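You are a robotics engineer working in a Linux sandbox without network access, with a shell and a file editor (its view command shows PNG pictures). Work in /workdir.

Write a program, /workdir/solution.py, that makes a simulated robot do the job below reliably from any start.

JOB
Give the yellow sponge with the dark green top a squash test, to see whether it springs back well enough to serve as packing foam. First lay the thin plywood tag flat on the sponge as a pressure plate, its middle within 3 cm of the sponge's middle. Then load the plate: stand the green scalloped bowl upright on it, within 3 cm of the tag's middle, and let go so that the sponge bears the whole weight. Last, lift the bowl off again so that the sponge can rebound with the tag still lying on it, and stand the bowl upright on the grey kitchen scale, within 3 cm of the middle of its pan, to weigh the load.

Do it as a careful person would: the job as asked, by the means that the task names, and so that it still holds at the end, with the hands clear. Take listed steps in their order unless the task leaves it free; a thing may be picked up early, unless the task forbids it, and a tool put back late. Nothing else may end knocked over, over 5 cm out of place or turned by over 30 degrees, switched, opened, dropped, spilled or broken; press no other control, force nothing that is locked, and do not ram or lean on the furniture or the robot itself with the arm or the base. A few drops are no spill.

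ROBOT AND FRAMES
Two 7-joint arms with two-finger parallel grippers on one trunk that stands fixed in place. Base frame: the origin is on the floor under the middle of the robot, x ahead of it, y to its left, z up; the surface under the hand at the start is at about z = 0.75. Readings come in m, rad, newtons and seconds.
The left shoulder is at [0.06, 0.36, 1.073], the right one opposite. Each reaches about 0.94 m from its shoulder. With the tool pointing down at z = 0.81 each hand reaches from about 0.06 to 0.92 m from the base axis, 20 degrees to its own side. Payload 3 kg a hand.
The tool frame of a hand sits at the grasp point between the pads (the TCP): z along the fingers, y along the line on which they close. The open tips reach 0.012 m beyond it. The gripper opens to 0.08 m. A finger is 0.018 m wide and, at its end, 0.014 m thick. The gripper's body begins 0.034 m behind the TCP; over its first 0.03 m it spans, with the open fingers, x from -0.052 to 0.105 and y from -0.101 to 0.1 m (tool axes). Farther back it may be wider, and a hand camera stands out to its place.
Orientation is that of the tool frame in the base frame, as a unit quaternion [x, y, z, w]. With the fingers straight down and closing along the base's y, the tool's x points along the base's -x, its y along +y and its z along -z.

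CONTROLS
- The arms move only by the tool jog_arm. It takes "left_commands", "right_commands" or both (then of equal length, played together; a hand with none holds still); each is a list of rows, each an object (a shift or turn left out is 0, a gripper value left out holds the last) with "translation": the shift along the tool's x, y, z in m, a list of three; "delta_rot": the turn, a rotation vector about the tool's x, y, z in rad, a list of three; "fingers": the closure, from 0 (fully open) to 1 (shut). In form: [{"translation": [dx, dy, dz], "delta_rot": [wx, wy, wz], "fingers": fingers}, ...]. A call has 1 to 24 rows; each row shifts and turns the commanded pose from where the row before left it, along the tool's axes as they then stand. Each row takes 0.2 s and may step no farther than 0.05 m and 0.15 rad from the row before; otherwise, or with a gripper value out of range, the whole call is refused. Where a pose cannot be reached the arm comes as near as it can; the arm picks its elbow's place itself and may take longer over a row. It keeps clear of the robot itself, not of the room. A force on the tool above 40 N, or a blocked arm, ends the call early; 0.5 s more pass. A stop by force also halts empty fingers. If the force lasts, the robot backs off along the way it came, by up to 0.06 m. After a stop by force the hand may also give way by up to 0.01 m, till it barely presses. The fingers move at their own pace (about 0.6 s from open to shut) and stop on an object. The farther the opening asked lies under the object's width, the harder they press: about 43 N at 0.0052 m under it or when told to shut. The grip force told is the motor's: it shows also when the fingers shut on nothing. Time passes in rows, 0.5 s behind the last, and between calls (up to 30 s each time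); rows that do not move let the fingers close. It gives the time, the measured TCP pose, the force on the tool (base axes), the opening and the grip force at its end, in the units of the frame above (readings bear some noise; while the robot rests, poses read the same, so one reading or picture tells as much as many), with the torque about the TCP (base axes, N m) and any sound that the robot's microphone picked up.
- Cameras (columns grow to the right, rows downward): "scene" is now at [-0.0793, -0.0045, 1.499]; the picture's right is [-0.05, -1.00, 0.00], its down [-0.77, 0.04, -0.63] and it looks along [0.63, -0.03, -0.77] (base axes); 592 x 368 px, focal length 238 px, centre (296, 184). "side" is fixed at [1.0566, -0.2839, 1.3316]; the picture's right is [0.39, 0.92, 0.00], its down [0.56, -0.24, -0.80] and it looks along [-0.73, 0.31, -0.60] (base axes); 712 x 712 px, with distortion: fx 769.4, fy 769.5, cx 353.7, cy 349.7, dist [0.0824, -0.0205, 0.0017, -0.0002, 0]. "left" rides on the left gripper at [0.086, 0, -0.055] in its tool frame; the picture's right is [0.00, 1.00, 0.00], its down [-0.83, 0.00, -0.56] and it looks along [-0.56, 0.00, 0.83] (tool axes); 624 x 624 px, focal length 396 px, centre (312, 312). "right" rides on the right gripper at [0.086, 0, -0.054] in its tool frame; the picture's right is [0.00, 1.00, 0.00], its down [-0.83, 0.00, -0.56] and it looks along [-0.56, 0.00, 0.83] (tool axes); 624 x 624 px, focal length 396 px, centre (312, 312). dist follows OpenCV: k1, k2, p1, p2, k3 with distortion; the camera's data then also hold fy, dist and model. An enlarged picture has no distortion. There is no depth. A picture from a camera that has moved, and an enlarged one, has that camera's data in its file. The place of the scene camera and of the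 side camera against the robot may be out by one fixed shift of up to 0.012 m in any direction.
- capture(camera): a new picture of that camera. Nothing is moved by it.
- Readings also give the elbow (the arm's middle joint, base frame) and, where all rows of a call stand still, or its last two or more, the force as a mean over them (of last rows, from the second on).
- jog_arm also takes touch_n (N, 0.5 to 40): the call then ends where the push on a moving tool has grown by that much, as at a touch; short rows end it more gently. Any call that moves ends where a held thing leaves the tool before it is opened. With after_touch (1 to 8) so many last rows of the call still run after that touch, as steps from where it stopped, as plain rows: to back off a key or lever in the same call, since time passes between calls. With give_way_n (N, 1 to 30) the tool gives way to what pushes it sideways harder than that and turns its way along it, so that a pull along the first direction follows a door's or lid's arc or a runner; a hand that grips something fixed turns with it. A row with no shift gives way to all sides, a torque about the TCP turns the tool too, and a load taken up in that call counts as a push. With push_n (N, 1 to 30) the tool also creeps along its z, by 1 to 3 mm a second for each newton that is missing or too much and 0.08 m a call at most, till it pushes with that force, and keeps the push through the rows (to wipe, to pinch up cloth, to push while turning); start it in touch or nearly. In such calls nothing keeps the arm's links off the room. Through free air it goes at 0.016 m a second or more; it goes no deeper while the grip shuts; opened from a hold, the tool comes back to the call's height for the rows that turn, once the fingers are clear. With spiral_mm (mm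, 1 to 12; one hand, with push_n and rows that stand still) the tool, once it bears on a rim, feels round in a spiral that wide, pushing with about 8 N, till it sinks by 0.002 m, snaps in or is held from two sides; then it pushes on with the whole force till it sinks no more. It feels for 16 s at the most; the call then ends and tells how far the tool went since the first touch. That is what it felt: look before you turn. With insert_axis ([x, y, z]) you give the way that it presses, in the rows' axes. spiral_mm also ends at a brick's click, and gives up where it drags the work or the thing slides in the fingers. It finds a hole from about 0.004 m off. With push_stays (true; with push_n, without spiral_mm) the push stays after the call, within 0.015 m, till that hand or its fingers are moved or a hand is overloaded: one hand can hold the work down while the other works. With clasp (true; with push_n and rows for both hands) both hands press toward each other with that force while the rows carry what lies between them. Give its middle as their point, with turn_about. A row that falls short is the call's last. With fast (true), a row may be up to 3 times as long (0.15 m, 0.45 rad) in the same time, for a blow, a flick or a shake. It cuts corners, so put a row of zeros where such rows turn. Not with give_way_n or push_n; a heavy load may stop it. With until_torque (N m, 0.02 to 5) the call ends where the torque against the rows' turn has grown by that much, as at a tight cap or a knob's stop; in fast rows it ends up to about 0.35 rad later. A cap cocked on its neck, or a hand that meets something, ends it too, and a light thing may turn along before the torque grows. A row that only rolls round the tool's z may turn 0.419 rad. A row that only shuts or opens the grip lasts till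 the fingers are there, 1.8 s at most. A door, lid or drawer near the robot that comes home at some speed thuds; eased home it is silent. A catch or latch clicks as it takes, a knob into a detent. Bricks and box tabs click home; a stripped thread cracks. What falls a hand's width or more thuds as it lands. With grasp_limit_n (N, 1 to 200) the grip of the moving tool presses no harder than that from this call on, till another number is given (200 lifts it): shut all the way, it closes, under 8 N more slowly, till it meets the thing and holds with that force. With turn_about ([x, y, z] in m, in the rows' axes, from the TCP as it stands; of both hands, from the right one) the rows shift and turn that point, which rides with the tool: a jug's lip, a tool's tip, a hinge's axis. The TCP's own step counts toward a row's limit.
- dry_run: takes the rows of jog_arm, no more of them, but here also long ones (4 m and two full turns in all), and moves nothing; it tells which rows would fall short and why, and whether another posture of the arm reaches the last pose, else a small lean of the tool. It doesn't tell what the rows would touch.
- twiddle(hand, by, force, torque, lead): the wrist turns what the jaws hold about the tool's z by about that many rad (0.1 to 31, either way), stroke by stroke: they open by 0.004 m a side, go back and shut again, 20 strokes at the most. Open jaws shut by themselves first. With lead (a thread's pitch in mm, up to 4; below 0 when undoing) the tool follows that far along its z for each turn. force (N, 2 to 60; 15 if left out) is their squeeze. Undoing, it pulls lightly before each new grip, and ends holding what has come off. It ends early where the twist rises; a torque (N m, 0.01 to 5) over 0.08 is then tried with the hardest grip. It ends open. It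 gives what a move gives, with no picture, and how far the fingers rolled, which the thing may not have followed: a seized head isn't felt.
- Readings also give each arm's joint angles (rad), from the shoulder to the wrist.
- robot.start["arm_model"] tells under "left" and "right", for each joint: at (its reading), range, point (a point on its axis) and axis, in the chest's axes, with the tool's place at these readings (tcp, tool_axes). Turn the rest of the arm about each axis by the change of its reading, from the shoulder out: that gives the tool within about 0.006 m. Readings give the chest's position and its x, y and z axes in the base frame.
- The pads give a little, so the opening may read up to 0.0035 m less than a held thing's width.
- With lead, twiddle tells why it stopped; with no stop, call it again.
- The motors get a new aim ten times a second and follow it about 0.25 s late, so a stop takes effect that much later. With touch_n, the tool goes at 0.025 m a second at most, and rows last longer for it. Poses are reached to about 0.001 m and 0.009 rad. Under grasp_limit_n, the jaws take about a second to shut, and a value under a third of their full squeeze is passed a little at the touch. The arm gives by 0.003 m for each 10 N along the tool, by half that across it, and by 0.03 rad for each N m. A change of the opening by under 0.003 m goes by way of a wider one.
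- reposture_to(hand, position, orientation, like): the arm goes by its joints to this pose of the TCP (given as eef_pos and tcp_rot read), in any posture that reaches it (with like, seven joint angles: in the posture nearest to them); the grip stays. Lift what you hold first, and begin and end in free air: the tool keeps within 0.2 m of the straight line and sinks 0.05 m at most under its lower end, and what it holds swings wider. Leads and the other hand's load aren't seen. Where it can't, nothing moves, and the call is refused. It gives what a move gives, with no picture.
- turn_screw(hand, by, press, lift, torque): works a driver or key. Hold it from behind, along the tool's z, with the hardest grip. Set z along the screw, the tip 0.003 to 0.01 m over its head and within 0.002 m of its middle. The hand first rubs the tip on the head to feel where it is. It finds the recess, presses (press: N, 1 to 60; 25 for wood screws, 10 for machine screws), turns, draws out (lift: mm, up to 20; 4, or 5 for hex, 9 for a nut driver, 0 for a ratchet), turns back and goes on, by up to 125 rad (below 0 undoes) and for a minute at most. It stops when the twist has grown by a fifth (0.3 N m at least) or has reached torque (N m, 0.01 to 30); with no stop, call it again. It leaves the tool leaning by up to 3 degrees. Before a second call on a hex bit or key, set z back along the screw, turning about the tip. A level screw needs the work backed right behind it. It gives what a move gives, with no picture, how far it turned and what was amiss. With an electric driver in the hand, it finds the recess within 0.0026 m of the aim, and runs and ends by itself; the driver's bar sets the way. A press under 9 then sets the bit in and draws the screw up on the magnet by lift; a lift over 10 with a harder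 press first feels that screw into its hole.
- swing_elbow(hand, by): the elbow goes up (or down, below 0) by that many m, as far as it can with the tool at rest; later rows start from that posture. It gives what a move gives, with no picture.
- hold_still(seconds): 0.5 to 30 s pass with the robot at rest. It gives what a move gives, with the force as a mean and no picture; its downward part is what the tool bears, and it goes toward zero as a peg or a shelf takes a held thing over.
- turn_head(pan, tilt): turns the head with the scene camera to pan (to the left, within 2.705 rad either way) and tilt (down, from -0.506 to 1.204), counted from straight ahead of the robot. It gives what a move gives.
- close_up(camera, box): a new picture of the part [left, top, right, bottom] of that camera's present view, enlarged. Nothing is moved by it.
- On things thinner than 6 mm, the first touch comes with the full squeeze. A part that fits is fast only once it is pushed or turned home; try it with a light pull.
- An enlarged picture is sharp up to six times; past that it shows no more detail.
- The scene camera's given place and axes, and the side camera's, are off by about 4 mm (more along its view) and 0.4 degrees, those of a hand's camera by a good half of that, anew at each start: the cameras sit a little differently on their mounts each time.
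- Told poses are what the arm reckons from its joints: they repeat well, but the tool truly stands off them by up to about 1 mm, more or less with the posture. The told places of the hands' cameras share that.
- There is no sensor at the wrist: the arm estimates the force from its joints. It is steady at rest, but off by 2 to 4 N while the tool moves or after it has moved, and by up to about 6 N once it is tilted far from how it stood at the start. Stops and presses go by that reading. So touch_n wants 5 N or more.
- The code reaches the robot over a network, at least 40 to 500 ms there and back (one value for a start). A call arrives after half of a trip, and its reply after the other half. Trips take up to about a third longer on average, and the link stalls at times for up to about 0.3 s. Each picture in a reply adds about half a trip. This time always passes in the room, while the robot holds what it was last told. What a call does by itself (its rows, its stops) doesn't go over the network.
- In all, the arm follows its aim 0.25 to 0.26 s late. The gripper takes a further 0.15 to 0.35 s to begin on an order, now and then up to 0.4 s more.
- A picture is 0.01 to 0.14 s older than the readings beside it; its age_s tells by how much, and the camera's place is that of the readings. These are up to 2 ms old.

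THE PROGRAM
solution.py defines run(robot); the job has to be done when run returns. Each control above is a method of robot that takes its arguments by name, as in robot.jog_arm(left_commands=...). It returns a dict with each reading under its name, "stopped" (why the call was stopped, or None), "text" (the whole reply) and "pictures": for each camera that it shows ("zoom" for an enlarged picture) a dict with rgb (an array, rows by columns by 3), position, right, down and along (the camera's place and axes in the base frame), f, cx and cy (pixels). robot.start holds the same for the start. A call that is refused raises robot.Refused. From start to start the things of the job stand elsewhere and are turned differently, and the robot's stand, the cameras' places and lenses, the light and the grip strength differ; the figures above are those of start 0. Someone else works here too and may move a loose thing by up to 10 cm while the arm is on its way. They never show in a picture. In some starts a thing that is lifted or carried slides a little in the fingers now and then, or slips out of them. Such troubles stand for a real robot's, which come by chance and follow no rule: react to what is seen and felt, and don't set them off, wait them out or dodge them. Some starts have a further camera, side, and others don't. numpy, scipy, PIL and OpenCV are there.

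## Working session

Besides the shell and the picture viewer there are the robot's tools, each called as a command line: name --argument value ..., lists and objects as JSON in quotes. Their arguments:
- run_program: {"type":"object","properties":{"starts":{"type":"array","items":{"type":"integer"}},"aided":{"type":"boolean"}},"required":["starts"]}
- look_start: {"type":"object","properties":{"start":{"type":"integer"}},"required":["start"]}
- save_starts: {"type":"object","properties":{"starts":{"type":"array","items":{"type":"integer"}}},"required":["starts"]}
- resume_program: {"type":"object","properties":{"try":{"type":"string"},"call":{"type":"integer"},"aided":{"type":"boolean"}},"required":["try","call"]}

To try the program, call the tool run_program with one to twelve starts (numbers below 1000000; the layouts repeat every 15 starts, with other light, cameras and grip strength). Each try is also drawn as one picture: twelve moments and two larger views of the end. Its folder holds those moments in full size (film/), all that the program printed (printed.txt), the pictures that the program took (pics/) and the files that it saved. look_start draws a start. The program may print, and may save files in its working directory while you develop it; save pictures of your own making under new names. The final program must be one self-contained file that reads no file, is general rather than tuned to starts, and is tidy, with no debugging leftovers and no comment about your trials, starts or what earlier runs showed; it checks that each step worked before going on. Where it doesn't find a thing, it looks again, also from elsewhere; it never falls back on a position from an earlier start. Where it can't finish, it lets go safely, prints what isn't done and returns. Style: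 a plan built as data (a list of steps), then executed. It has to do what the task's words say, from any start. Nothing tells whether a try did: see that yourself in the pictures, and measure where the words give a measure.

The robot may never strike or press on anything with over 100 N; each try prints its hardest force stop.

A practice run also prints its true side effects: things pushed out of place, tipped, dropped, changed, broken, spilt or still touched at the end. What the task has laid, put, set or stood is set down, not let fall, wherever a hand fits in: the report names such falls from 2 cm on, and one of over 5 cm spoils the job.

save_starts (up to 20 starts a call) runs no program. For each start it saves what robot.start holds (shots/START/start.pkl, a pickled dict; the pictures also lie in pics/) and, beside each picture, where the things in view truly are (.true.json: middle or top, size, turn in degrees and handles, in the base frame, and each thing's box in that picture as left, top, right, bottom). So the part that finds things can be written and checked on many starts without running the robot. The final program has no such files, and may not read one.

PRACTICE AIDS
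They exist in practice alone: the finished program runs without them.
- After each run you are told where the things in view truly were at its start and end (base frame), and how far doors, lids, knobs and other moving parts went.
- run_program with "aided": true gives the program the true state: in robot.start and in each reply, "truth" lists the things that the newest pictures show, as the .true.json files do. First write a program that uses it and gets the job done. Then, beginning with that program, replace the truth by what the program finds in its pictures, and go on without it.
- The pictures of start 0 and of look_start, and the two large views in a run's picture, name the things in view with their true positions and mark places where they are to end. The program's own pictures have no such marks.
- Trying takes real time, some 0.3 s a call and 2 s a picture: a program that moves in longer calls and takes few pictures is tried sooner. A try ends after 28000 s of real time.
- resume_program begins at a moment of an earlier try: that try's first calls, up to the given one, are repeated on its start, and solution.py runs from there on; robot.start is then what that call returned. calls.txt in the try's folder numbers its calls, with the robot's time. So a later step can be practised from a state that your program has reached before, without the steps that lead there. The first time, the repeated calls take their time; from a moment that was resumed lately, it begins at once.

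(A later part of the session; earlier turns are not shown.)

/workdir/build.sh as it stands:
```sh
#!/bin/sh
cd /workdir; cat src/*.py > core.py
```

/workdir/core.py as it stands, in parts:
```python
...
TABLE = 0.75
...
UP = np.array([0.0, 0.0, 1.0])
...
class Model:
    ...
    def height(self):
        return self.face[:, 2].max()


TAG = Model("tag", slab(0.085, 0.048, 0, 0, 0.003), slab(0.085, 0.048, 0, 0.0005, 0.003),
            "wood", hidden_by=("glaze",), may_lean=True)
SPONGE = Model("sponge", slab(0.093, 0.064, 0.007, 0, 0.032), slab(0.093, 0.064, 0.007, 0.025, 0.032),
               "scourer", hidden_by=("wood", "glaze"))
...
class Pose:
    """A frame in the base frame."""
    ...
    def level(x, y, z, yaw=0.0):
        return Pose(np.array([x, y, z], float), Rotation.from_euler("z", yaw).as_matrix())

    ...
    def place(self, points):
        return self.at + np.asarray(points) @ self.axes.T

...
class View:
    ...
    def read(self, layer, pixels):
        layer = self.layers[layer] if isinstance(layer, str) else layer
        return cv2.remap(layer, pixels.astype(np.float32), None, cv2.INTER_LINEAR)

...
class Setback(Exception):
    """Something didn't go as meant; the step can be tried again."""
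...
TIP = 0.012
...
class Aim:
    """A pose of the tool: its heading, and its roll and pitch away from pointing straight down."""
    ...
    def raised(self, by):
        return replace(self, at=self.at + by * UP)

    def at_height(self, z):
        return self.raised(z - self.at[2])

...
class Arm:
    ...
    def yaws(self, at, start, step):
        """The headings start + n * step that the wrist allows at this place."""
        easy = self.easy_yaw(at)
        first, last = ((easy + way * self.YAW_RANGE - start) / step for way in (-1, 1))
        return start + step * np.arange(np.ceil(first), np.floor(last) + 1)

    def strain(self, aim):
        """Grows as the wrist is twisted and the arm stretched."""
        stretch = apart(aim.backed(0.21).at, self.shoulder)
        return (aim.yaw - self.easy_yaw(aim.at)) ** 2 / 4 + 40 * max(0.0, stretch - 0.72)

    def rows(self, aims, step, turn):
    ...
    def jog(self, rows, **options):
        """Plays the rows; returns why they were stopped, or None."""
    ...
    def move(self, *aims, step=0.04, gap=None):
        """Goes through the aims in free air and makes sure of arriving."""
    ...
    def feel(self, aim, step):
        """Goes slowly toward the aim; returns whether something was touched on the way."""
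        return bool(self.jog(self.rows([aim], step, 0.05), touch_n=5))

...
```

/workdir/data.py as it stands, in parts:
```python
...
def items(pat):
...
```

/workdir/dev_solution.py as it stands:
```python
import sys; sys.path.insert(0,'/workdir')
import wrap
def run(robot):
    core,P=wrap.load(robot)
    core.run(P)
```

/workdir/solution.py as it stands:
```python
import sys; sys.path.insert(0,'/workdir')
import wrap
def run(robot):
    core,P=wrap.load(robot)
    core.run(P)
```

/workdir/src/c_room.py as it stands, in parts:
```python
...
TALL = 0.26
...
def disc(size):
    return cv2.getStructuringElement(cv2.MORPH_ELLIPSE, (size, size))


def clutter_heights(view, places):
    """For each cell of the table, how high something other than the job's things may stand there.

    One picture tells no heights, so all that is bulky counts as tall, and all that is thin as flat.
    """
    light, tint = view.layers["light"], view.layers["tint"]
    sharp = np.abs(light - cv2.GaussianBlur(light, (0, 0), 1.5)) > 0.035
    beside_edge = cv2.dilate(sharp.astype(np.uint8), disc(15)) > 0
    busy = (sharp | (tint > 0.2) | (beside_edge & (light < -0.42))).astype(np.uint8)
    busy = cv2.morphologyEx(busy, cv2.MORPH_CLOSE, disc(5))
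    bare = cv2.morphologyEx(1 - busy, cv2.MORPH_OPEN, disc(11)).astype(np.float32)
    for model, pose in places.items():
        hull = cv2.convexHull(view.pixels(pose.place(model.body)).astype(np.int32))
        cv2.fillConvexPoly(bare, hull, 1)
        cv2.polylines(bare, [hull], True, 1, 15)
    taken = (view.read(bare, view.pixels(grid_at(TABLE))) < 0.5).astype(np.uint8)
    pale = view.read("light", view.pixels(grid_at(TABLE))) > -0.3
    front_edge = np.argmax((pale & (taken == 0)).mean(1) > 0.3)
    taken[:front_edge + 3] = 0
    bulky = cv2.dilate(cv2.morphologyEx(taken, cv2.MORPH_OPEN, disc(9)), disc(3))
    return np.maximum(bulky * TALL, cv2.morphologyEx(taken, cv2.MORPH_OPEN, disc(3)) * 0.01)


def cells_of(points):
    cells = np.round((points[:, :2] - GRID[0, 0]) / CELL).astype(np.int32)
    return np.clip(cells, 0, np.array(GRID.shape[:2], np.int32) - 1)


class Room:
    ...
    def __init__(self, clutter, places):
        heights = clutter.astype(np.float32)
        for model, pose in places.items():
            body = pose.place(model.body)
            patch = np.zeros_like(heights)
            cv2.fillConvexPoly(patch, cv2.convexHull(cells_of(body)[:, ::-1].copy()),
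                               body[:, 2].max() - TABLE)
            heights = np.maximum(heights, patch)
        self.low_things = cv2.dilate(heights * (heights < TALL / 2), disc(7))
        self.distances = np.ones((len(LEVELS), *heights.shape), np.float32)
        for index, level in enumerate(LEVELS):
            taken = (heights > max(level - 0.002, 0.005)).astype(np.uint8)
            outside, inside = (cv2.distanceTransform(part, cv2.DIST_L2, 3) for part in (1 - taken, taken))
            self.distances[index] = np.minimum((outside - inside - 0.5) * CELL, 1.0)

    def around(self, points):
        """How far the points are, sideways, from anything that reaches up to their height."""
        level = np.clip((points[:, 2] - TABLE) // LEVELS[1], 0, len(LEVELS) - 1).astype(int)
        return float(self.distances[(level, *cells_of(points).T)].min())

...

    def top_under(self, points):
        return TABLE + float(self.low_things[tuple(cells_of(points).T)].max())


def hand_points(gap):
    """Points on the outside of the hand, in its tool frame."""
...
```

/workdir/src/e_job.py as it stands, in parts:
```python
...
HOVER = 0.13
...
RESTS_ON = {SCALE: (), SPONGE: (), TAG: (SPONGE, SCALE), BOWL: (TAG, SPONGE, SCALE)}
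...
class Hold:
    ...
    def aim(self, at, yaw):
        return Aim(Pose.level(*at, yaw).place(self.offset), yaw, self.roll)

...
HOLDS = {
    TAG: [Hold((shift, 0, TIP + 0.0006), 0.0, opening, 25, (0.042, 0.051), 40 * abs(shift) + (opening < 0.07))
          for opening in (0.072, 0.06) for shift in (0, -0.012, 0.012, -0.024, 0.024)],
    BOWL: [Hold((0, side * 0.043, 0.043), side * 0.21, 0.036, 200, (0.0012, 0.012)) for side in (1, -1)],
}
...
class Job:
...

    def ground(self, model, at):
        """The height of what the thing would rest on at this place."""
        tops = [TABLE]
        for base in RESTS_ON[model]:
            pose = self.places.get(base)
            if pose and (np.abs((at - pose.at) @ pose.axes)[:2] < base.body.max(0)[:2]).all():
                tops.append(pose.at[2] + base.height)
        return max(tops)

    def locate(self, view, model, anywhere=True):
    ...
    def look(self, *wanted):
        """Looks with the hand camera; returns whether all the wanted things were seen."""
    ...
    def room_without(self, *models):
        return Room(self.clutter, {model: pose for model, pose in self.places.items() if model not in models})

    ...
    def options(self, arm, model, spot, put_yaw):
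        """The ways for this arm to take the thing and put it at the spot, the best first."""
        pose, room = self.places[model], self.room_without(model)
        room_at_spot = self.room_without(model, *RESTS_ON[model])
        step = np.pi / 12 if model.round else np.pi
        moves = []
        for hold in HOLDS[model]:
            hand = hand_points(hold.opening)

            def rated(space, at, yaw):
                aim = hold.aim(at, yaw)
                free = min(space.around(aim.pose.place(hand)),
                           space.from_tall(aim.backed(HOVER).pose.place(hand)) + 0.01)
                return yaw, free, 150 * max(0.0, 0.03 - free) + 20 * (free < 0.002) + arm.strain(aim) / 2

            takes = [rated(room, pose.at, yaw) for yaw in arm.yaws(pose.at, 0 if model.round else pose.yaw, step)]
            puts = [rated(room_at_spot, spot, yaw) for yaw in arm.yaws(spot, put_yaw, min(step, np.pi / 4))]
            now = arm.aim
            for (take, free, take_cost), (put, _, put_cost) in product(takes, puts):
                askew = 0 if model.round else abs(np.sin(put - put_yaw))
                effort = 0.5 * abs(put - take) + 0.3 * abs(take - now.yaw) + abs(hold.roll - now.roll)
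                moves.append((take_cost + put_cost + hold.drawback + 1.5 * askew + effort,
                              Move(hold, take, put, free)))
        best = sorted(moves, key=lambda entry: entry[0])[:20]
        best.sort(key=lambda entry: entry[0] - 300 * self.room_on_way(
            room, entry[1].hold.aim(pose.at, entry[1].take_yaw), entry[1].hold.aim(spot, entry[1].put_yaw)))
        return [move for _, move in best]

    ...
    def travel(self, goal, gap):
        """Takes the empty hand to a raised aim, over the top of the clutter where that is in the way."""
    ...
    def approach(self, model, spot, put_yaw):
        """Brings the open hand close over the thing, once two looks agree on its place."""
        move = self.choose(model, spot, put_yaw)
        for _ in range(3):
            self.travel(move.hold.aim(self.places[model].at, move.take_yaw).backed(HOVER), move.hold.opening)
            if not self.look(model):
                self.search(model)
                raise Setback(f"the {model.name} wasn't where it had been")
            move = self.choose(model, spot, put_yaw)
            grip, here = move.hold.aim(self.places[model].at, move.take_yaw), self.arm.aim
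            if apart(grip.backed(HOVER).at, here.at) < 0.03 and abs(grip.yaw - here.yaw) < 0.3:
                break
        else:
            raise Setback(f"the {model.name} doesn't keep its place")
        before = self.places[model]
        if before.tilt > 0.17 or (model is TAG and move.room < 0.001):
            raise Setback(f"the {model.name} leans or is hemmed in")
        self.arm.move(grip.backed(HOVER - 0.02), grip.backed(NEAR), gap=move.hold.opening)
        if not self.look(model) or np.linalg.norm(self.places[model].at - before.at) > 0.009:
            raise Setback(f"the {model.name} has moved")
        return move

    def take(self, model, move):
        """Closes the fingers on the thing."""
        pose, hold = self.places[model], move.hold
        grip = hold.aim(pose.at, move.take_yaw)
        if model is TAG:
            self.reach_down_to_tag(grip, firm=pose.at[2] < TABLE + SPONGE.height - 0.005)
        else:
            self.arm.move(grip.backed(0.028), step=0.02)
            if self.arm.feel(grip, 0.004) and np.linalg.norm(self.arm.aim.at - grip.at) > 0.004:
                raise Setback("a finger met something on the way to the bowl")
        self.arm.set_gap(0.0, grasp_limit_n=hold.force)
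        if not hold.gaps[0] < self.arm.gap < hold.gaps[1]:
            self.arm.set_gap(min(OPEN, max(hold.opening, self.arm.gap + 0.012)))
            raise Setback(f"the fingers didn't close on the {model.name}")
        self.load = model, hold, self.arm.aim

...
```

View /workdir/runs/009_start0/film.png

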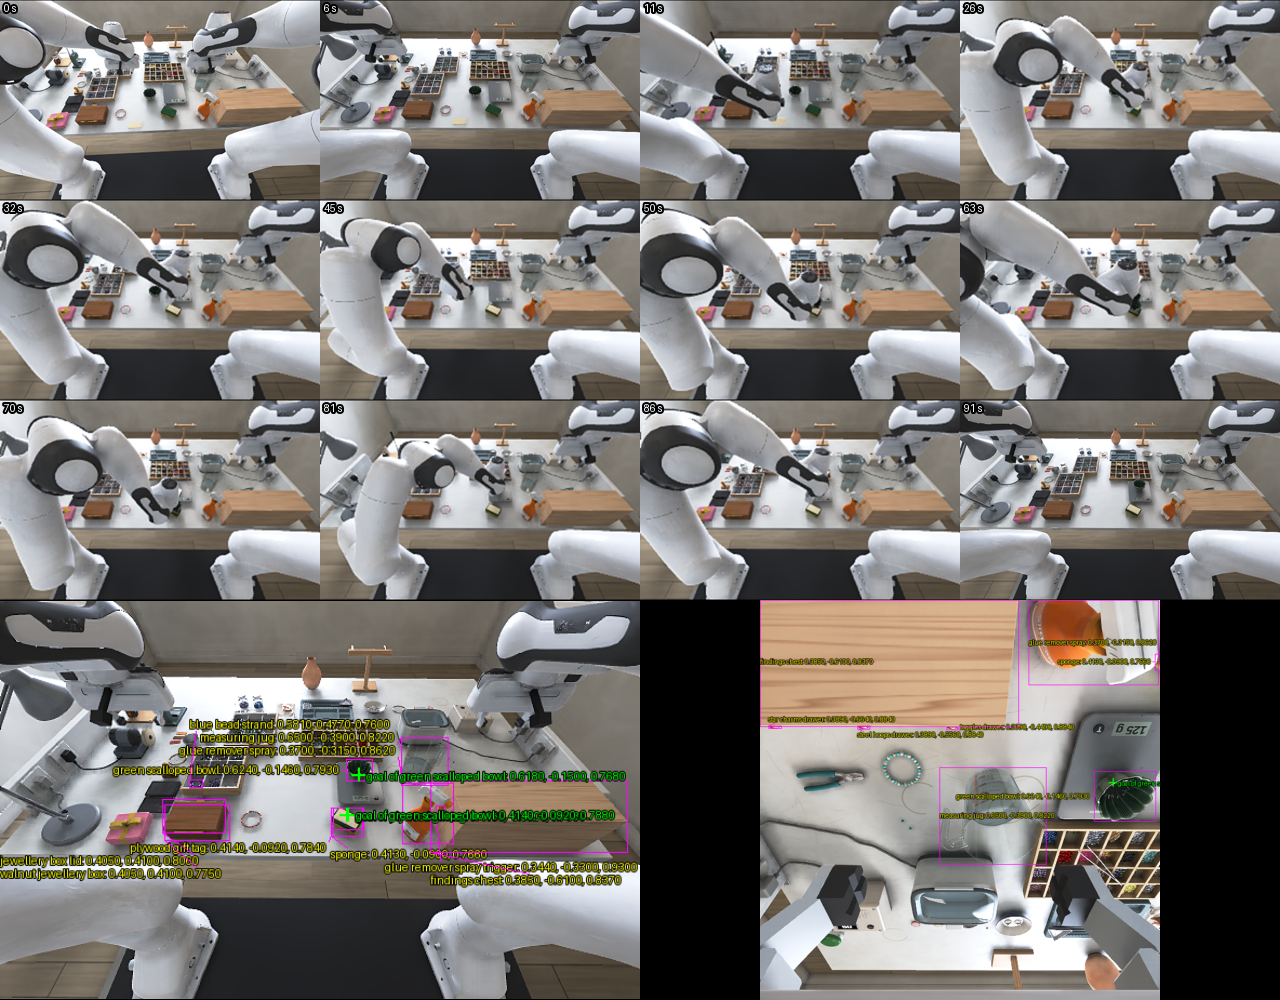

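```bash
cd /workdir && cut -c1-230 runs/009_start0/log.txt | sed 's/transfer\///' | tail -n +10; grep -h -E "choose|see" runs/009_start5/log.txt | head -20
```

```text
## done: find the four things
  6 t=   5.9 cpu=0.69 dry_run approach/choose/reaches l[0.4598, 0.4397, 1.1302] yaw=-0 gap=0.0799 Fz=-0.1
      choose (0, 0, 0.0126) 0.072 take -89 put -121 room 0.058
  7 t=  11.4 cpu=0.00 jog_arm approach/travel/move l[0.3344, 0.1366, 0.8925] yaw=-89 gap=0.0719 Fz=0.5 | tag [0.337, 0.135, 0.751] 90.0 0 |bowl [0.571, 0.037, 0.775] 13.0 0 |onge [0.413, -0.09, 0.766]  
  8 t=  11.4 cpu=0.00 capture approach/look l[0.3344, 0.1366, 0.8925] yaw=-89 gap=0.0719 Fz=0.5 | tag [0.337, 0.135, 0.751] 90.0 0 |bowl [0.571, 0.037, 0.775] 13.0 0 |onge [0.413, -0.09, 0.766]  
      see tag True [0.3374, 0.1361, 0.75] yaw 90 tilt 0 err 1.2
  9 t=  11.4 cpu=0.10 dry_run approach/choose/reaches l[0.3344, 0.1366, 0.8925] yaw=-89 gap=0.0719 Fz=0.5
      choose (0, 0, 0.0126) 0.072 take -90 put -121 room 0.060
 10 t=  13.2 cpu=0.00 jog_arm approach/move l[0.3382, 0.1364, 0.8125] yaw=-90 gap=0.0719 Fz=0.1 | tag [0.337, 0.135, 0.751] 90.0 0 |bowl [0.571, 0.037, 0.775] 13.0 0 |onge [0.413, -0.09, 0.766]  
 11 t=  13.2 cpu=0.00 capture approach/look l[0.3382, 0.1364, 0.8125] yaw=-90 gap=0.0719 Fz=0.1 | tag [0.337, 0.135, 0.751] 90.0 0 |bowl [0.571, 0.037, 0.775] 13.0 0 |onge [0.413, -0.09, 0.766]  
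      see tag True [0.3372, 0.1357, 0.75] yaw 90 tilt 0 err 0.7
 12 t=  14.6 cpu=0.06 jog_arm take/reach_down_to_tag/move l[0.3368, 0.1359, 0.781] yaw=-90 gap=0.0719 Fz=-0.4 | tag [0.337, 0.135, 0.751] 90.0 0 |bowl [0.571, 0.037, 0.775] 13.0 0 |onge [0.413, -0.09, 0.766]  
 13 t=  16.0 cpu=0.00 jog_arm take/reach_down_to_tag/feel l[0.3372, 0.136, 0.7664] yaw=-90 gap=0.0719 Fz=0.4 | tag [0.337, 0.135, 0.751] 90.0 0 |bowl [0.571, 0.037, 0.775] 13.0 0 |onge [0.413, -0.09, 0.766]  
 14 t=  18.8 cpu=0.00 jog_arm take/reach_down_to_tag/feel l[0.3377, 0.1359, 0.7622] yaw=-90 gap=0.0719 Fz=-0.6 | tag [0.337, 0.135, 0.751] 90.0 0 |bowl [0.571, 0.037, 0.775] 13.0 0 |onge [0.413, -0.09, 0.766]   STOP:stopp
 15 t=  19.6 cpu=0.00 jog_arm take/reach_down_to_tag/move l[0.3368, 0.1355, 0.7623] yaw=-90 gap=0.0719 Fz=-0.1 | tag [0.337, 0.135, 0.751] 90.0 0 |bowl [0.571, 0.037, 0.775] 13.0 0 |onge [0.413, -0.09, 0.766]  
 16 t=  21.7 cpu=0.00 jog_arm take/set_gap l[0.3369, 0.1354, 0.7623] yaw=-90 gap=0.0469 Fz=-0.6 | tag [0.337, 0.135, 0.752] 90.0 0 |bowl [0.571, 0.037, 0.775] 13.0 0 |onge [0.413, -0.09, 0.766]  
 17 t=  22.9 cpu=0.01 jog_arm carry_to/carry/move l[0.3367, 0.1357, 0.816] yaw=-90 gap=0.0469 Fz=-0.5 | tag [0.337, 0.135, 0.805] 90.0 0 |bowl [0.571, 0.037, 0.775] 13.0 0 |onge [0.413, -0.09, 0.766]  
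 18 t=  25.7 cpu=0.00 jog_arm carry_to/carry/move l[0.4087, -0.0887, 0.8509] yaw=-121 gap=0.0469 Fz=-1.0 | tag [0.409, -0.089, 0.84] 59.0 0 |bowl [0.571, 0.037, 0.775] 13.0 0 |onge [0.413, -0.09, 0.766]  
 19 t=  25.7 cpu=0.00 capture look l[0.4087, -0.0887, 0.8509] yaw=-121 gap=0.0469 Fz=-1.0 | tag [0.409, -0.089, 0.841] 59.0 0 |bowl [0.571, 0.037, 0.775] 13.0 0 |onge [0.413, -0.09, 0.766]  
      see scale True [0.6026, -0.1489, 0.75] yaw -0 tilt 0 err 2.8
      see sponge True [0.4125, -0.09, 0.75] yaw 59 tilt 0 err 0.5
 20 t=  27.1 cpu=0.05 jog_arm put/carry/move l[0.4123, -0.0899, 0.8071] yaw=-121 gap=0.0469 Fz=0.3 | tag [0.412, -0.09, 0.796] 59.0 0 |bowl [0.571, 0.037, 0.775] 13.0 0 |onge [0.413, -0.09, 0.766]  
 21 t=  28.9 cpu=0.00 jog_arm put/feel l[0.4124, -0.0902, 0.7952] yaw=-121 gap=0.0469 Fz=0.5 | tag [0.413, -0.091, 0.785] 59.0 0 |bowl [0.571, 0.037, 0.775] 13.0 0 |onge [0.413, -0.09, 0.766]  
 22 t=  30.2 cpu=0.00 jog_arm put/set_gap l[0.4125, -0.09, 0.7952] yaw=-121 gap=0.0601 Fz=-0.3 | tag [0.413, -0.091, 0.784] 59.0 0 |bowl [0.571, 0.037, 0.775] 13.0 0 |onge [0.413, -0.09, 0.766]  
 23 t=  32.0 cpu=0.00 jog_arm put/draw_back/move l[0.412, -0.0897, 0.9149] yaw=-121 gap=0.0601 Fz=-0.1 | tag [0.413, -0.091, 0.784] 59.0 0 |bowl [0.571, 0.037, 0.775] 13.0 0 |onge [0.413, -0.09, 0.766]  
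 24 t=  32.0 cpu=0.00 capture look l[0.412, -0.0897, 0.9149] yaw=-121 gap=0.0601 Fz=-0.1 | tag [0.413, -0.091, 0.784] 59.0 0 |bowl [0.571, 0.037, 0.775] 13.0 0 |onge [0.413, -0.09, 0.766]  
      see scale True [0.6014, -0.1481, 0.75] yaw 0 tilt 0 err 2.3
      see sponge True [0.4132, -0.0886, 0.75] yaw 59 tilt 0 err 1.4
      see tag True [0.4129, -0.09, 0.782] yaw -121 tilt 0 err 1.0
## done: lay the tag on the sponge
 25 t=  32.0 cpu=0.10 dry_run approach/choose/reaches l[0.412, -0.0897, 0.9149] yaw=-121 gap=0.0601 Fz=-0.1
      choose (0, -0.043, 0.043) 0.036 take -120 put -120 room 0.067
 26 t=  34.4 cpu=0.01 jog_arm approach/travel/move l[0.5079, 0.0733, 0.9197] yaw=-120 gap=0.0360 Fz=0.0 | tag [0.413, -0.091, 0.784] 59.0 0 |bowl [0.571, 0.037, 0.775] 13.0 0 |onge [0.413, -0.09, 0.766]  
 27 t=  34.4 cpu=0.00 capture approach/look l[0.5079, 0.0733, 0.9197] yaw=-120 gap=0.0360 Fz=0.0 | tag [0.413, -0.091, 0.784] 59.0 0 |bowl [0.571, 0.037, 0.775] 13.0 0 |onge [0.413, -0.09, 0.766]  
      see scale True [0.5999, -0.1452, 0.75] yaw -1 tilt 0 err 4.8
      see tag True [0.4116, -0.0897, 0.782] yaw -121 tilt 0 err 1.9
      see bowl True [0.5711, 0.0373, 0.75] yaw -8 tilt 0 err 0.3
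 28 t=  34.4 cpu=0.09 dry_run approach/choose/reaches l[0.5079, 0.0733, 0.9197] yaw=-120 gap=0.0360 Fz=0.0
      choose (0, -0.043, 0.043) 0.036 take -120 put -120 room 0.063
 29 t=  36.1 cpu=0.00 jog_arm approach/move l[0.5249, 0.0642, 0.8419] yaw=-120 gap=0.0360 Fz=-0.2 | tag [0.413, -0.091, 0.784] 59.0 0 |bowl [0.59, 0.093, 0.775] 12.0 0 |onge [0.413, -0.09, 0.766]  
 30 t=  36.1 cpu=0.00 capture approach/look l[0.5249, 0.0642, 0.8419] yaw=-120 gap=0.0360 Fz=-0.2 | tag [0.413, -0.091, 0.784] 59.0 0 |bowl [0.59, 0.093, 0.775] 12.0 0 |onge [0.413, -0.09, 0.766]  
      see tag True [0.4113, -0.0908, 0.782] yaw -121 tilt 0 err 1.7
      see bowl True [0.5898, 0.0934, 0.75] yaw -5 tilt 0 err 0.4
## setback: the bowl has moved
 31 t=  38.3 cpu=0.09 jog_arm recover/draw_back/move l[0.5051, 0.0752, 0.9476] yaw=-120 gap=0.0360 Fz=-2.3 | tag [0.413, -0.091, 0.784] 59.0 0 |bowl [0.59, 0.093, 0.775] 12.0 0 |onge [0.413, -0.09, 0.766]  
 32 t=  38.3 cpu=0.04 dry_run approach/choose/reaches l[0.5051, 0.0752, 0.9476] yaw=-120 gap=0.0360 Fz=-2.3
      choose (0, -0.043, 0.043) 0.036 take -120 put -120 room 0.031
 33 t=  39.8 cpu=0.01 jog_arm approach/travel/move l[0.5295, 0.1284, 0.9202] yaw=-120 gap=0.0360 Fz=-0.4 | tag [0.413, -0.091, 0.784] 59.0 0 |bowl [0.59, 0.093, 0.775] 12.0 0 |onge [0.413, -0.09, 0.766]  
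 34 t=  39.8 cpu=0.00 capture approach/look l[0.5295, 0.1284, 0.9202] yaw=-120 gap=0.0360 Fz=-0.4 | tag [0.413, -0.091, 0.784] 59.0 0 |bowl [0.59, 0.093, 0.775] 12.0 0 |onge [0.413, -0.09, 0.766]  
      see scale True [0.5998, -0.1441, 0.75] yaw -0 tilt 0 err 5.9
      see tag True [0.4126, -0.0897, 0.782] yaw -121 tilt 0 err 1.4
      see bowl True [0.5902, 0.0935, 0.75] yaw -10 tilt 0 err 0.6
 35 t=  39.8 cpu=0.09 dry_run approach/choose/reaches l[0.5295, 0.1284, 0.9202] yaw=-120 gap=0.0360 Fz=-0.4
      choose (0, -0.043, 0.043) 0.036 take -120 put -120 room 0.031
 36 t=  41.5 cpu=0.00 jog_arm approach/move l[0.5438, 0.1195, 0.8416] yaw=-120 gap=0.0360 Fz=-0.6 | tag [0.413, -0.091, 0.784] 59.0 0 |bowl [0.59, 0.093, 0.775] 12.0 0 |onge [0.413, -0.09, 0.766]  
 37 t=  41.5 cpu=0.00 capture approach/look l[0.5438, 0.1195, 0.8416] yaw=-120 gap=0.0360 Fz=-0.6 | tag [0.413, -0.091, 0.784] 59.0 0 |bowl [0.59, 0.093, 0.775] 12.0 0 |onge [0.413, -0.09, 0.766]  
      see tag True [0.4138, -0.0881, 0.782] yaw -121 tilt 0 err 3.0
      see bowl True [0.5901, 0.0936, 0.75] yaw -9 tilt 0 err 0.6
 38 t=  42.9 cpu=0.05 jog_arm take/move l[0.5477, 0.1184, 0.8201] yaw=-120 gap=0.0360 Fz=-0.1 | tag [0.413, -0.091, 0.784] 59.0 0 |bowl [0.59, 0.093, 0.775] 12.0 0 |onge [0.413, -0.09, 0.766]  
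 39 t=  45.0 cpu=0.00 jog_arm take/feel l[0.5528, 0.1151, 0.794] yaw=-120 gap=0.0360 Fz=-0.8 | tag [0.413, -0.091, 0.784] 59.0 0 |bowl [0.59, 0.093, 0.775] 12.0 0 |onge [0.413, -0.09, 0.766]  
 40 t=  46.2 cpu=0.00 jog_arm take/set_gap l[0.5527, 0.1151, 0.7939] yaw=-120 gap=0.0030 Fz=0.5 | tag [0.413, -0.091, 0.784] 59.0 0 |bowl [0.592, 0.095, 0.775] 15.0 1 |onge [0.413, -0.09, 0.766]  
 41 t=  47.5 cpu=0.01 jog_arm carry_to/carry/move l[0.5531, 0.1157, 0.8493] yaw=-120 gap=0.0030 Fz=-2.8 | tag [0.413, -0.091, 0.784] 59.0 0 |bowl [0.592, 0.095, 0.831] 15.0 1 |onge [0.413, -0.09, 0.766]  
 42 t=  50.4 cpu=0.00 jog_arm carry_to/carry/move l[0.3769, -0.0673, 0.8679] yaw=-120 gap=0.0030 Fz=-2.1 | tag [0.413, -0.091, 0.784] 59.0 0 |bowl [0.416, -0.088, 0.849] 15.0 1 |onge [0.413, -0.09, 0.766]  
 43 t=  50.4 cpu=0.00 capture look l[0.3769, -0.0673, 0.8679] yaw=-120 gap=0.0030 Fz=-2.1 | tag [0.413, -0.091, 0.784] 59.0 0 |bowl [0.416, -0.088, 0.849] 15.0 1 |onge [0.413, -0.09, 0.766]  
      see sponge True [0.413, -0.0883, 0.75] yaw 59 tilt 0 err 1.7
      see tag True [0.4127, -0.0901, 0.782] yaw -122 tilt 0 err 0.9
 44 t=  51.5 cpu=0.05 jog_arm put/carry/move l[0.3755, -0.0696, 0.8531] yaw=-120 gap=0.0030 Fz=-0.7 | tag [0.413, -0.091, 0.784] 59.0 0 |bowl [0.415, -0.09, 0.834] 15.0 1 |onge [0.413, -0.09, 0.766]  
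 45 t=  53.6 cpu=0.00 jog_arm put/feel_for_base/feel l[0.3752, -0.0682, 0.8349] yaw=-120 gap=0.0030 Fz=-0.9 | tag [0.413, -0.091, 0.784] 59.0 0 |bowl [0.414, -0.089, 0.816] 15.0 1 |onge [0.413, -0.09, 0.766]  
 46 t=  56.0 cpu=0.00 jog_arm put/feel_for_base/feel l[0.3755, -0.0685, 0.8278] yaw=-120 gap=0.0030 Fz=0.7 | tag [0.413, -0.091, 0.783] 59.0 1 |bowl [0.415, -0.089, 0.81] 15.0 1 |onge [0.413, -0.09, 0.766]   STOP:stopped 
 47 t=  57.3 cpu=0.00 jog_arm put/set_gap l[0.3755, -0.068, 0.8269] yaw=-120 gap=0.0320 Fz=-0.3 | tag [0.414, -0.092, 0.783] 59.0 0 |bowl [0.416, -0.09, 0.81] 15.0 0 |onge [0.413, -0.09, 0.766]  
 48 t=  59.1 cpu=0.00 jog_arm put/draw_back/move l[0.3536, -0.0551, 0.9474] yaw=-120 gap=0.0320 Fz=-0.1 | tag [0.414, -0.092, 0.783] 59.0 0 |bowl [0.416, -0.09, 0.81] 15.0 0 |onge [0.413, -0.09, 0.766]  
 49 t=  59.1 cpu=0.00 capture look l[0.3536, -0.0551, 0.9474] yaw=-120 gap=0.0320 Fz=-0.1 | tag [0.414, -0.092, 0.783] 59.0 0 |bowl [0.416, -0.09, 0.81] 15.0 0 |onge [0.413, -0.09, 0.766]  
      see scale True [0.6024, -0.1478, 0.75] yaw 0 tilt 0 err 3.2
      see bowl True [0.4162, -0.0901, 0.785] yaw -127 tilt 0 err 0.3
## done: stand the bowl on the tag
 50 t=  63.0 cpu=0.05 hold_st leave_loaded l[0.3536, -0.0552, 0.9478] yaw=-120 gap=0.0320 Fz=0.0 | tag [0.414, -0.092, 0.783] 59.0 0 |bowl [0.416, -0.09, 0.81] 15.0 0 |onge [0.413, -0.09, 0.766]  
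 51 t=  63.0 cpu=0.00 capture leave_loaded/look l[0.3536, -0.0552, 0.9478] yaw=-120 gap=0.0320 Fz=0.0 | tag [0.414, -0.092, 0.783] 59.0 0 |bowl [0.416, -0.09, 0.81] 15.0 0 |onge [0.413, -0.09, 0.766]  
      see scale True [0.6024, -0.1479, 0.75] yaw 0 tilt 0 err 3.2
      see bowl True [0.4162, -0.0901, 0.785] yaw -127 tilt 0 err 0.2
## done: let the sponge bear the bowl
 52 t=  63.0 cpu=0.09 dry_run approach/choose/reaches l[0.3536, -0.0552, 0.9478] yaw=-120 gap=0.0320 Fz=0.0
      choose (0, -0.043, 0.043) 0.036 take -120 put -120 room 0.136
 53 t=  64.9 cpu=0.00 jog_arm approach/travel/move l[0.3554, -0.0556, 0.9553] yaw=-120 gap=0.0360 Fz=0.6 | tag [0.414, -0.092, 0.783] 59.0 0 |bowl [0.416, -0.09, 0.81] 15.0 0 |onge [0.413, -0.09, 0.766]  
 54 t=  64.9 cpu=0.00 capture approach/look l[0.3554, -0.0556, 0.9553] yaw=-120 gap=0.0360 Fz=0.6 | tag [0.414, -0.092, 0.783] 59.0 0 |bowl [0.416, -0.09, 0.81] 15.0 0 |onge [0.413, -0.09, 0.766]  
      see scale True [0.6021, -0.1476, 0.75] yaw 0 tilt 0 err 3.2
      see bowl True [0.4161, -0.09, 0.785] yaw -128 tilt 0 err 0.1
 55 t=  64.9 cpu=0.09 dry_run approach/choose/reaches l[0.3554, -0.0556, 0.9553] yaw=-120 gap=0.0360 Fz=0.6
      choose (0, -0.043, 0.043) 0.036 take -120 put -120 room 0.136
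 56 t=  66.6 cpu=0.00 jog_arm approach/move l[0.37, -0.0626, 0.877] yaw=-120 gap=0.0360 Fz=0.5 | tag [0.414, -0.092, 0.783] 59.0 0 |bowl [0.416, -0.09, 0.81] 15.0 0 |onge [0.413, -0.09, 0.766]  
 57 t=  66.6 cpu=0.00 capture approach/look l[0.37, -0.0626, 0.877] yaw=-120 gap=0.0360 Fz=0.5 | tag [0.414, -0.092, 0.783] 59.0 0 |bowl [0.416, -0.09, 0.81] 15.0 0 |onge [0.413, -0.09, 0.766]  
      see scale True [0.6047, -0.142, 0.75] yaw 4 tilt 0 err 9.3 BIG
      see bowl True [0.4159, -0.0892, 0.785] yaw -127 tilt 0 err 0.9
 58 t=  68.0 cpu=0.04 jog_arm take/move l[0.3735, -0.0649, 0.8554] yaw=-120 gap=0.0360 Fz=0.9 | tag [0.414, -0.092, 0.783] 59.0 0 |bowl [0.416, -0.09, 0.81] 15.0 0 |onge [0.413, -0.09, 0.766]  
 59 t=  70.2 cpu=0.00 jog_arm take/feel l[0.3788, -0.0678, 0.828] yaw=-120 gap=0.0360 Fz=-0.2 | tag [0.414, -0.092, 0.783] 59.0 0 |bowl [0.416, -0.09, 0.81] 15.0 0 |onge [0.413, -0.09, 0.766]  
 60 t=  71.7 cpu=0.00 jog_arm take/set_gap l[0.379, -0.0678, 0.8279] yaw=-120 gap=0.0033 Fz=0.4 | tag [0.414, -0.092, 0.784] 59.0 0 |bowl [0.416, -0.09, 0.81] 15.0 0 |onge [0.413, -0.09, 0.766]  
 61 t=  72.5 cpu=0.01 jog_arm carry_to/carry/move l[0.3789, -0.0681, 0.8497] yaw=-120 gap=0.0033 Fz=-2.6 | tag [0.414, -0.092, 0.784] 59.0 0 |bowl [0.416, -0.091, 0.832] 15.0 0 |onge [0.413, -0.09, 0.766]  
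 62 t=  75.1 cpu=0.00 jog_arm carry_to/carry/move l[0.5852, -0.12, 0.8516] yaw=-120 gap=0.0033 Fz=-1.6 | tag [0.414, -0.092, 0.784] 59.0 0 |bowl [0.623, -0.142, 0.834] 15.0 1 |onge [0.413, -0.09, 0.766]  
 63 t=  75.1 cpu=0.00 capture look l[0.5852, -0.12, 0.8516] yaw=-120 gap=0.0033 Fz=-1.6 | tag [0.414, -0.092, 0.784] 59.0 0 |bowl [0.623, -0.142, 0.834] 15.0 1 |onge [0.413, -0.09, 0.766]  
      see scale True [0.6053, -0.1447, 0.75] yaw 0 tilt 0 err 7.5
 64 t=  76.2 cpu=0.05 jog_arm put/carry/move l[0.5856, -0.1227, 0.8356] yaw=-120 gap=0.0033 Fz=-0.9 | tag [0.414, -0.092, 0.784] 59.0 0 |bowl [0.623, -0.145, 0.818] 15.0 1 |onge [0.413, -0.09, 0.766]  
 65 t=  78.1 cpu=0.00 jog_arm put/feel_for_base/feel l[0.5868, -0.1237, 0.8186] yaw=-120 gap=0.0033 Fz=-0.5 | tag [0.414, -0.092, 0.784] 59.0 0 |bowl [0.624, -0.146, 0.801] 15.0 1 |onge [0.413, -0.09, 0.766]  
 66 t=  80.6 cpu=0.00 jog_arm put/feel_for_base/feel l[0.5857, -0.1233, 0.8106] yaw=-120 gap=0.0033 Fz=0.4 | tag [0.414, -0.092, 0.784] 59.0 0 |bowl [0.623, -0.146, 0.793] 15.0 1 |onge [0.413, -0.09, 0.766]   STOP:stopped
 67 t=  81.8 cpu=0.00 jog_arm put/set_gap l[0.5857, -0.1233, 0.8108] yaw=-120 gap=0.0323 Fz=0.3 | tag [0.414, -0.092, 0.784] 59.0 0 |bowl [0.624, -0.146, 0.793] 15.0 0 |onge [0.413, -0.09, 0.766]  
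 68 t=  83.9 cpu=0.00 jog_arm put/draw_back/move l[0.5608, -0.1083, 0.946] yaw=-120 gap=0.0323 Fz=-0.8 | tag [0.414, -0.092, 0.784] 59.0 0 |bowl [0.624, -0.146, 0.793] 15.0 0 |onge [0.413, -0.09, 0.766]  
 69 t=  83.9 cpu=0.00 capture look l[0.5608, -0.1083, 0.946] yaw=-120 gap=0.0323 Fz=-0.8 | tag [0.414, -0.092, 0.784] 59.0 0 |bowl [0.624, -0.146, 0.793] 15.0 0 |onge [0.413, -0.09, 0.766]  
      see scale True [0.6002, -0.1485, 0.75] yaw 0 tilt 0 err 1.5
      see sponge True [0.4129, -0.0892, 0.75] yaw 59 tilt 0 err 0.9
      see tag True [0.4142, -0.0916, 0.782] yaw -121 tilt 0 err 0.5
      see bowl True [0.6239, -0.1461, 0.768] yaw -127 tilt 0 err 0.2
## done: stand the bowl on the scale
 70 t=  85.9 cpu=0.12 jog_arm inspect/travel/move l[0.4125, -0.0889, 0.9247] yaw=-121 gap=0.0799 Fz=0.0 | tag [0.414, -0.092, 0.784] 59.0 0 |bowl [0.624, -0.146, 0.793] 15.0 0 |onge [0.413, -0.09, 0.766]  
 71 t=  85.9 cpu=0.00 capture inspect/look l[0.4125, -0.0889, 0.9247] yaw=-121 gap=0.0799 Fz=0.0 | tag [0.414, -0.092, 0.784] 59.0 0 |bowl [0.624, -0.146, 0.793] 15.0 0 |onge [0.413, -0.09, 0.766]  
      see scale True [0.601, -0.1491, 0.75] yaw -1 tilt 0 err 1.3
      see sponge True [0.4135, -0.0889, 0.75] yaw 59 tilt 0 err 1.2
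      see tag True [0.4145, -0.0917, 0.782] yaw -121 tilt 0 err 0.6
## done: see that the tag still lies on the sponge
 72 t=  91.0 cpu=0.13 jog_arm clear_hands/park/move l[0.4588, 0.4403, 1.129] yaw=0 gap=0.0799 Fz=-0.3 | tag [0.414, -0.092, 0.784] 59.0 0 |bowl [0.624, -0.146, 0.793] 15.0 0 |onge [0.413, -0.09, 0.766]  
## done: take the hands clear
      see scale True [0.6052, -0.1091, 0.75] yaw -0 tilt 0 err 10.5
      see sponge True [0.4628, 0.1176, 0.75] yaw 65 tilt 0 err 8.9
      see tag True [0.6385, 0.1311, 0.75] yaw 90 tilt 0 err 11.0
      see bowl True [0.6301, 0.2645, 0.75] yaw 1 tilt 0 err 10.4
  6 t=   6.1 cpu=0.67 dry_run transfer/approach/choose/reaches l[0.4599, 0.4402, 1.1299] yaw=-0 gap=0.0800 Fz=1.2
      choose (0, 0, 0.0126) 0.072 take -90 put -115 room -0.025
      see scale True [0.602, -0.0872, 0.75] yaw -0 tilt 0 err 13.0 BIG
      see tag True [0.6346, 0.141, 0.75] yaw 90 tilt 0 err 2.8
  9 t=  11.6 cpu=0.12 dry_run transfer/approach/choose/reaches l[0.6389, 0.1311, 0.8923] yaw=-90 gap=0.0722 Fz=0.3
      choose (0.012, 0, 0.0126) 0.072 take -90 put -115 room -0.025
 11 t=  13.3 cpu=0.05 dry_run transfer/approach/choose/reaches l[0.6392, 0.1314, 0.9327] yaw=-90 gap=0.0722 Fz=0.5
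      choose (0.012, 0, 0.0126) 0.072 take -90 put -115 room -0.025
      see scale True [0.6018, -0.0868, 0.75] yaw -0 tilt 0 err 13.3 BIG
      see sponge True [0.4667, 0.1293, 0.75] yaw 64 tilt 0 err 7.4
      see tag True [0.6347, 0.1409, 0.75] yaw 90 tilt 0 err 2.8
 14 t=  14.5 cpu=0.10 dry_run transfer/approach/choose/reaches l[0.6341, 0.1284, 0.8919] yaw=-90 gap=0.0722 Fz=1.3
      choose (0.012, 0, 0.0126) 0.072 take -90 put -115 room -0.021
 16 t=  16.2 cpu=0.05 dry_run transfer/approach/choose/reaches l[0.6336, 0.129, 0.9327] yaw=-90 gap=0.0722 Fz=1.7
      choose (0.012, 0, 0.0126) 0.072 take -90 put -116 room -0.021
      see scale True [0.6016, -0.0873, 0.75] yaw -1 tilt 0 err 12.8 BIG
```

```bash
cd /workdir && python3 - <<'E'
s=open('src/c_room.py').read()
s=s.replace('''    One picture tells no heights, so all that is bulky counts as tall, and all that is thin as flat.
    """''','''    One picture tells no heights, so all that is bulky counts as tall, and all that is thin as flat.
    Cells in front of the table's edge get a negative height.
    """''')
s=s.replace('''    return np.maximum(bulky * TALL, cv2.morphologyEx(taken, cv2.MORPH_OPEN, disc(3)) * 0.01)
''','''    heights = np.maximum(bulky * TALL, cv2.morphologyEx(taken, cv2.MORPH_OPEN, disc(3)) * 0.01)
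    heights[:front_edge + 3] = -TABLE
    return heights
''')
s=s.replace('''        heights = clutter.astype(np.float32)
''','''        self.table = clutter >= 0
        heights = np.maximum(clutter, 0).astype(np.float32)
''')
s=s.replace('''    def top_under(self, points):''','''    def over_table(self, points):
        return bool(self.table[tuple(cells_of(points).T)].all())

    def top_under(self, points):''')
open('src/c_room.py','w').write(s)

s=open('src/e_job.py').read()
s=s.replace('''    def ground(self, model, at):
        """The height of what the thing would rest on at this place."""
        tops = [TABLE]
        for base in RESTS_ON[model]:
            pose = self.places.get(base)
            if pose and (np.abs((at - pose.at) @ pose.axes)[:2] < base.body.max(0)[:2]).all():
                tops.append(pose.at[2] + base.height)
        return max(tops)
''','''    def beneath(self, model, at):
        """The things that this one would rest on at this place."""
        return [base for base, pose in self.places.items() if base in RESTS_ON[model]
                and (np.abs((at - pose.at) @ pose.axes)[:2] < base.body.max(0)[:2]).all()]

    def ground(self, model, at):
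        return max([TABLE] + [self.places[base].at[2] + base.height for base in self.beneath(model, at)])
''')
s=s.replace('''        pose, room = self.places[model], self.room_without(model)
        room_at_spot = self.room_without(model, *RESTS_ON[model])
''','''        pose = self.places[model]
        room, room_at_spot = (self.room_without(model, *self.beneath(model, at)) for at in (pose.at, spot))
''')
s=s.replace('''        before = self.places[model]
        if before.tilt > 0.17 or (model is TAG and move.room < 0.001):
            raise Setback(f"the {model.name} leans or is hemmed in")
''','''        before = self.places[model]
        if model is TAG and (before.tilt > 0.17 or move.room < 0.004):
            self.slide_tag_out()
            raise Setback("the tag had to be slid to where the fingers get round it")
''')
s=s.replace('''    def take(self, model, move):''','''    def best_slide(self):
        """The shift that takes the tag to free room, and the hand's heading for it."""
        pose, room = self.places[TAG], self.room_without(TAG)
        hold, shut = HOLDS[TAG][0], hand_points(0.0)
        opened, downhill = hand_points(hold.opening), pose.axes[:, 2] * [1, 1, 0]
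        slides = []
        for length, heading in product((0.025, 0.04, 0.06, 0.08), np.radians(np.arange(0, 360, 30))):
            shift = Pose.level(0, 0, 0, heading).place([length, 0, 0])
            way = [Pose.level(*(pose.at + share * shift)[:2], TABLE, pose.yaw) for share in (0.5, 1)]
            if not room.over_table(way[-1].place(TAG.body)):
                continue
            for_tag = np.mean([min(0.012, room.around(step.place(TAG.body))) for step in way])
            for_grip = max(room.around(hold.aim(way[-1].at, yaw).pose.place(opened))
                           for yaw in self.arm.yaws(way[-1].at, pose.yaw, np.pi))
            for yaw in self.arm.yaws(pose.at, pose.yaw, np.pi / 6):
                aims = [Aim(step.at + (TAG.height + TIP) * UP, yaw) for step in [pose] + way]
                for_hand = min(room.around(aim.pose.place(shut)) for aim in aims)
                merit = (3 * for_tag + min(for_grip, 0.025) + 2 * min(for_hand, 0.02) - 0.1 * length
                         + downhill @ shift - 0.004 * self.arm.strain(aims[0])
                         - 0.001 * abs(yaw - self.arm.aim.yaw))
                slides.append((merit, shift, yaw))
        if not slides:
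            raise Setback("there is no room to slide the tag")
        return max(slides, key=lambda slide: slide[0])[1:]

    def slide_tag_out(self):
        """Slides the tag along the table under the shut fingertips."""
        before = self.places[TAG]
        shift, yaw = self.best_slide()
        touch = Aim(before.place([0, 0, TAG.height]) + TIP * UP, yaw)
        self.travel(touch.raised(HOVER), 0.0)
        self.arm.move(touch.raised(0.04))
        if not self.look(TAG) or np.linalg.norm(self.places[TAG].at - before.at) > 0.012:
            raise Setback("the tag has moved")
        self.arm.move(touch.raised(0.02))
        if not self.arm.feel(touch.at_height(TABLE + TIP - 0.002), 0.002):
            raise Setback("the fingertips didn't meet the tag")
        here = self.arm.aim
        self.arm.jog(self.arm.rows([replace(here, at=here.at + shift)], 0.004, 0.1), push_n=7)
        self.places[TAG] = Pose.level(*(before.at + shift)[:2], TABLE, before.yaw)

    def take(self, model, move):''')
s=s.replace("firm=pose.at[2] < TABLE + SPONGE.height - 0.005)","firm=not self.beneath(TAG, pose.at))")
open('src/e_job.py','w').write(s)
E
./build.sh; cp dev_solution.py solution.py
```

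```text
(no output)
```

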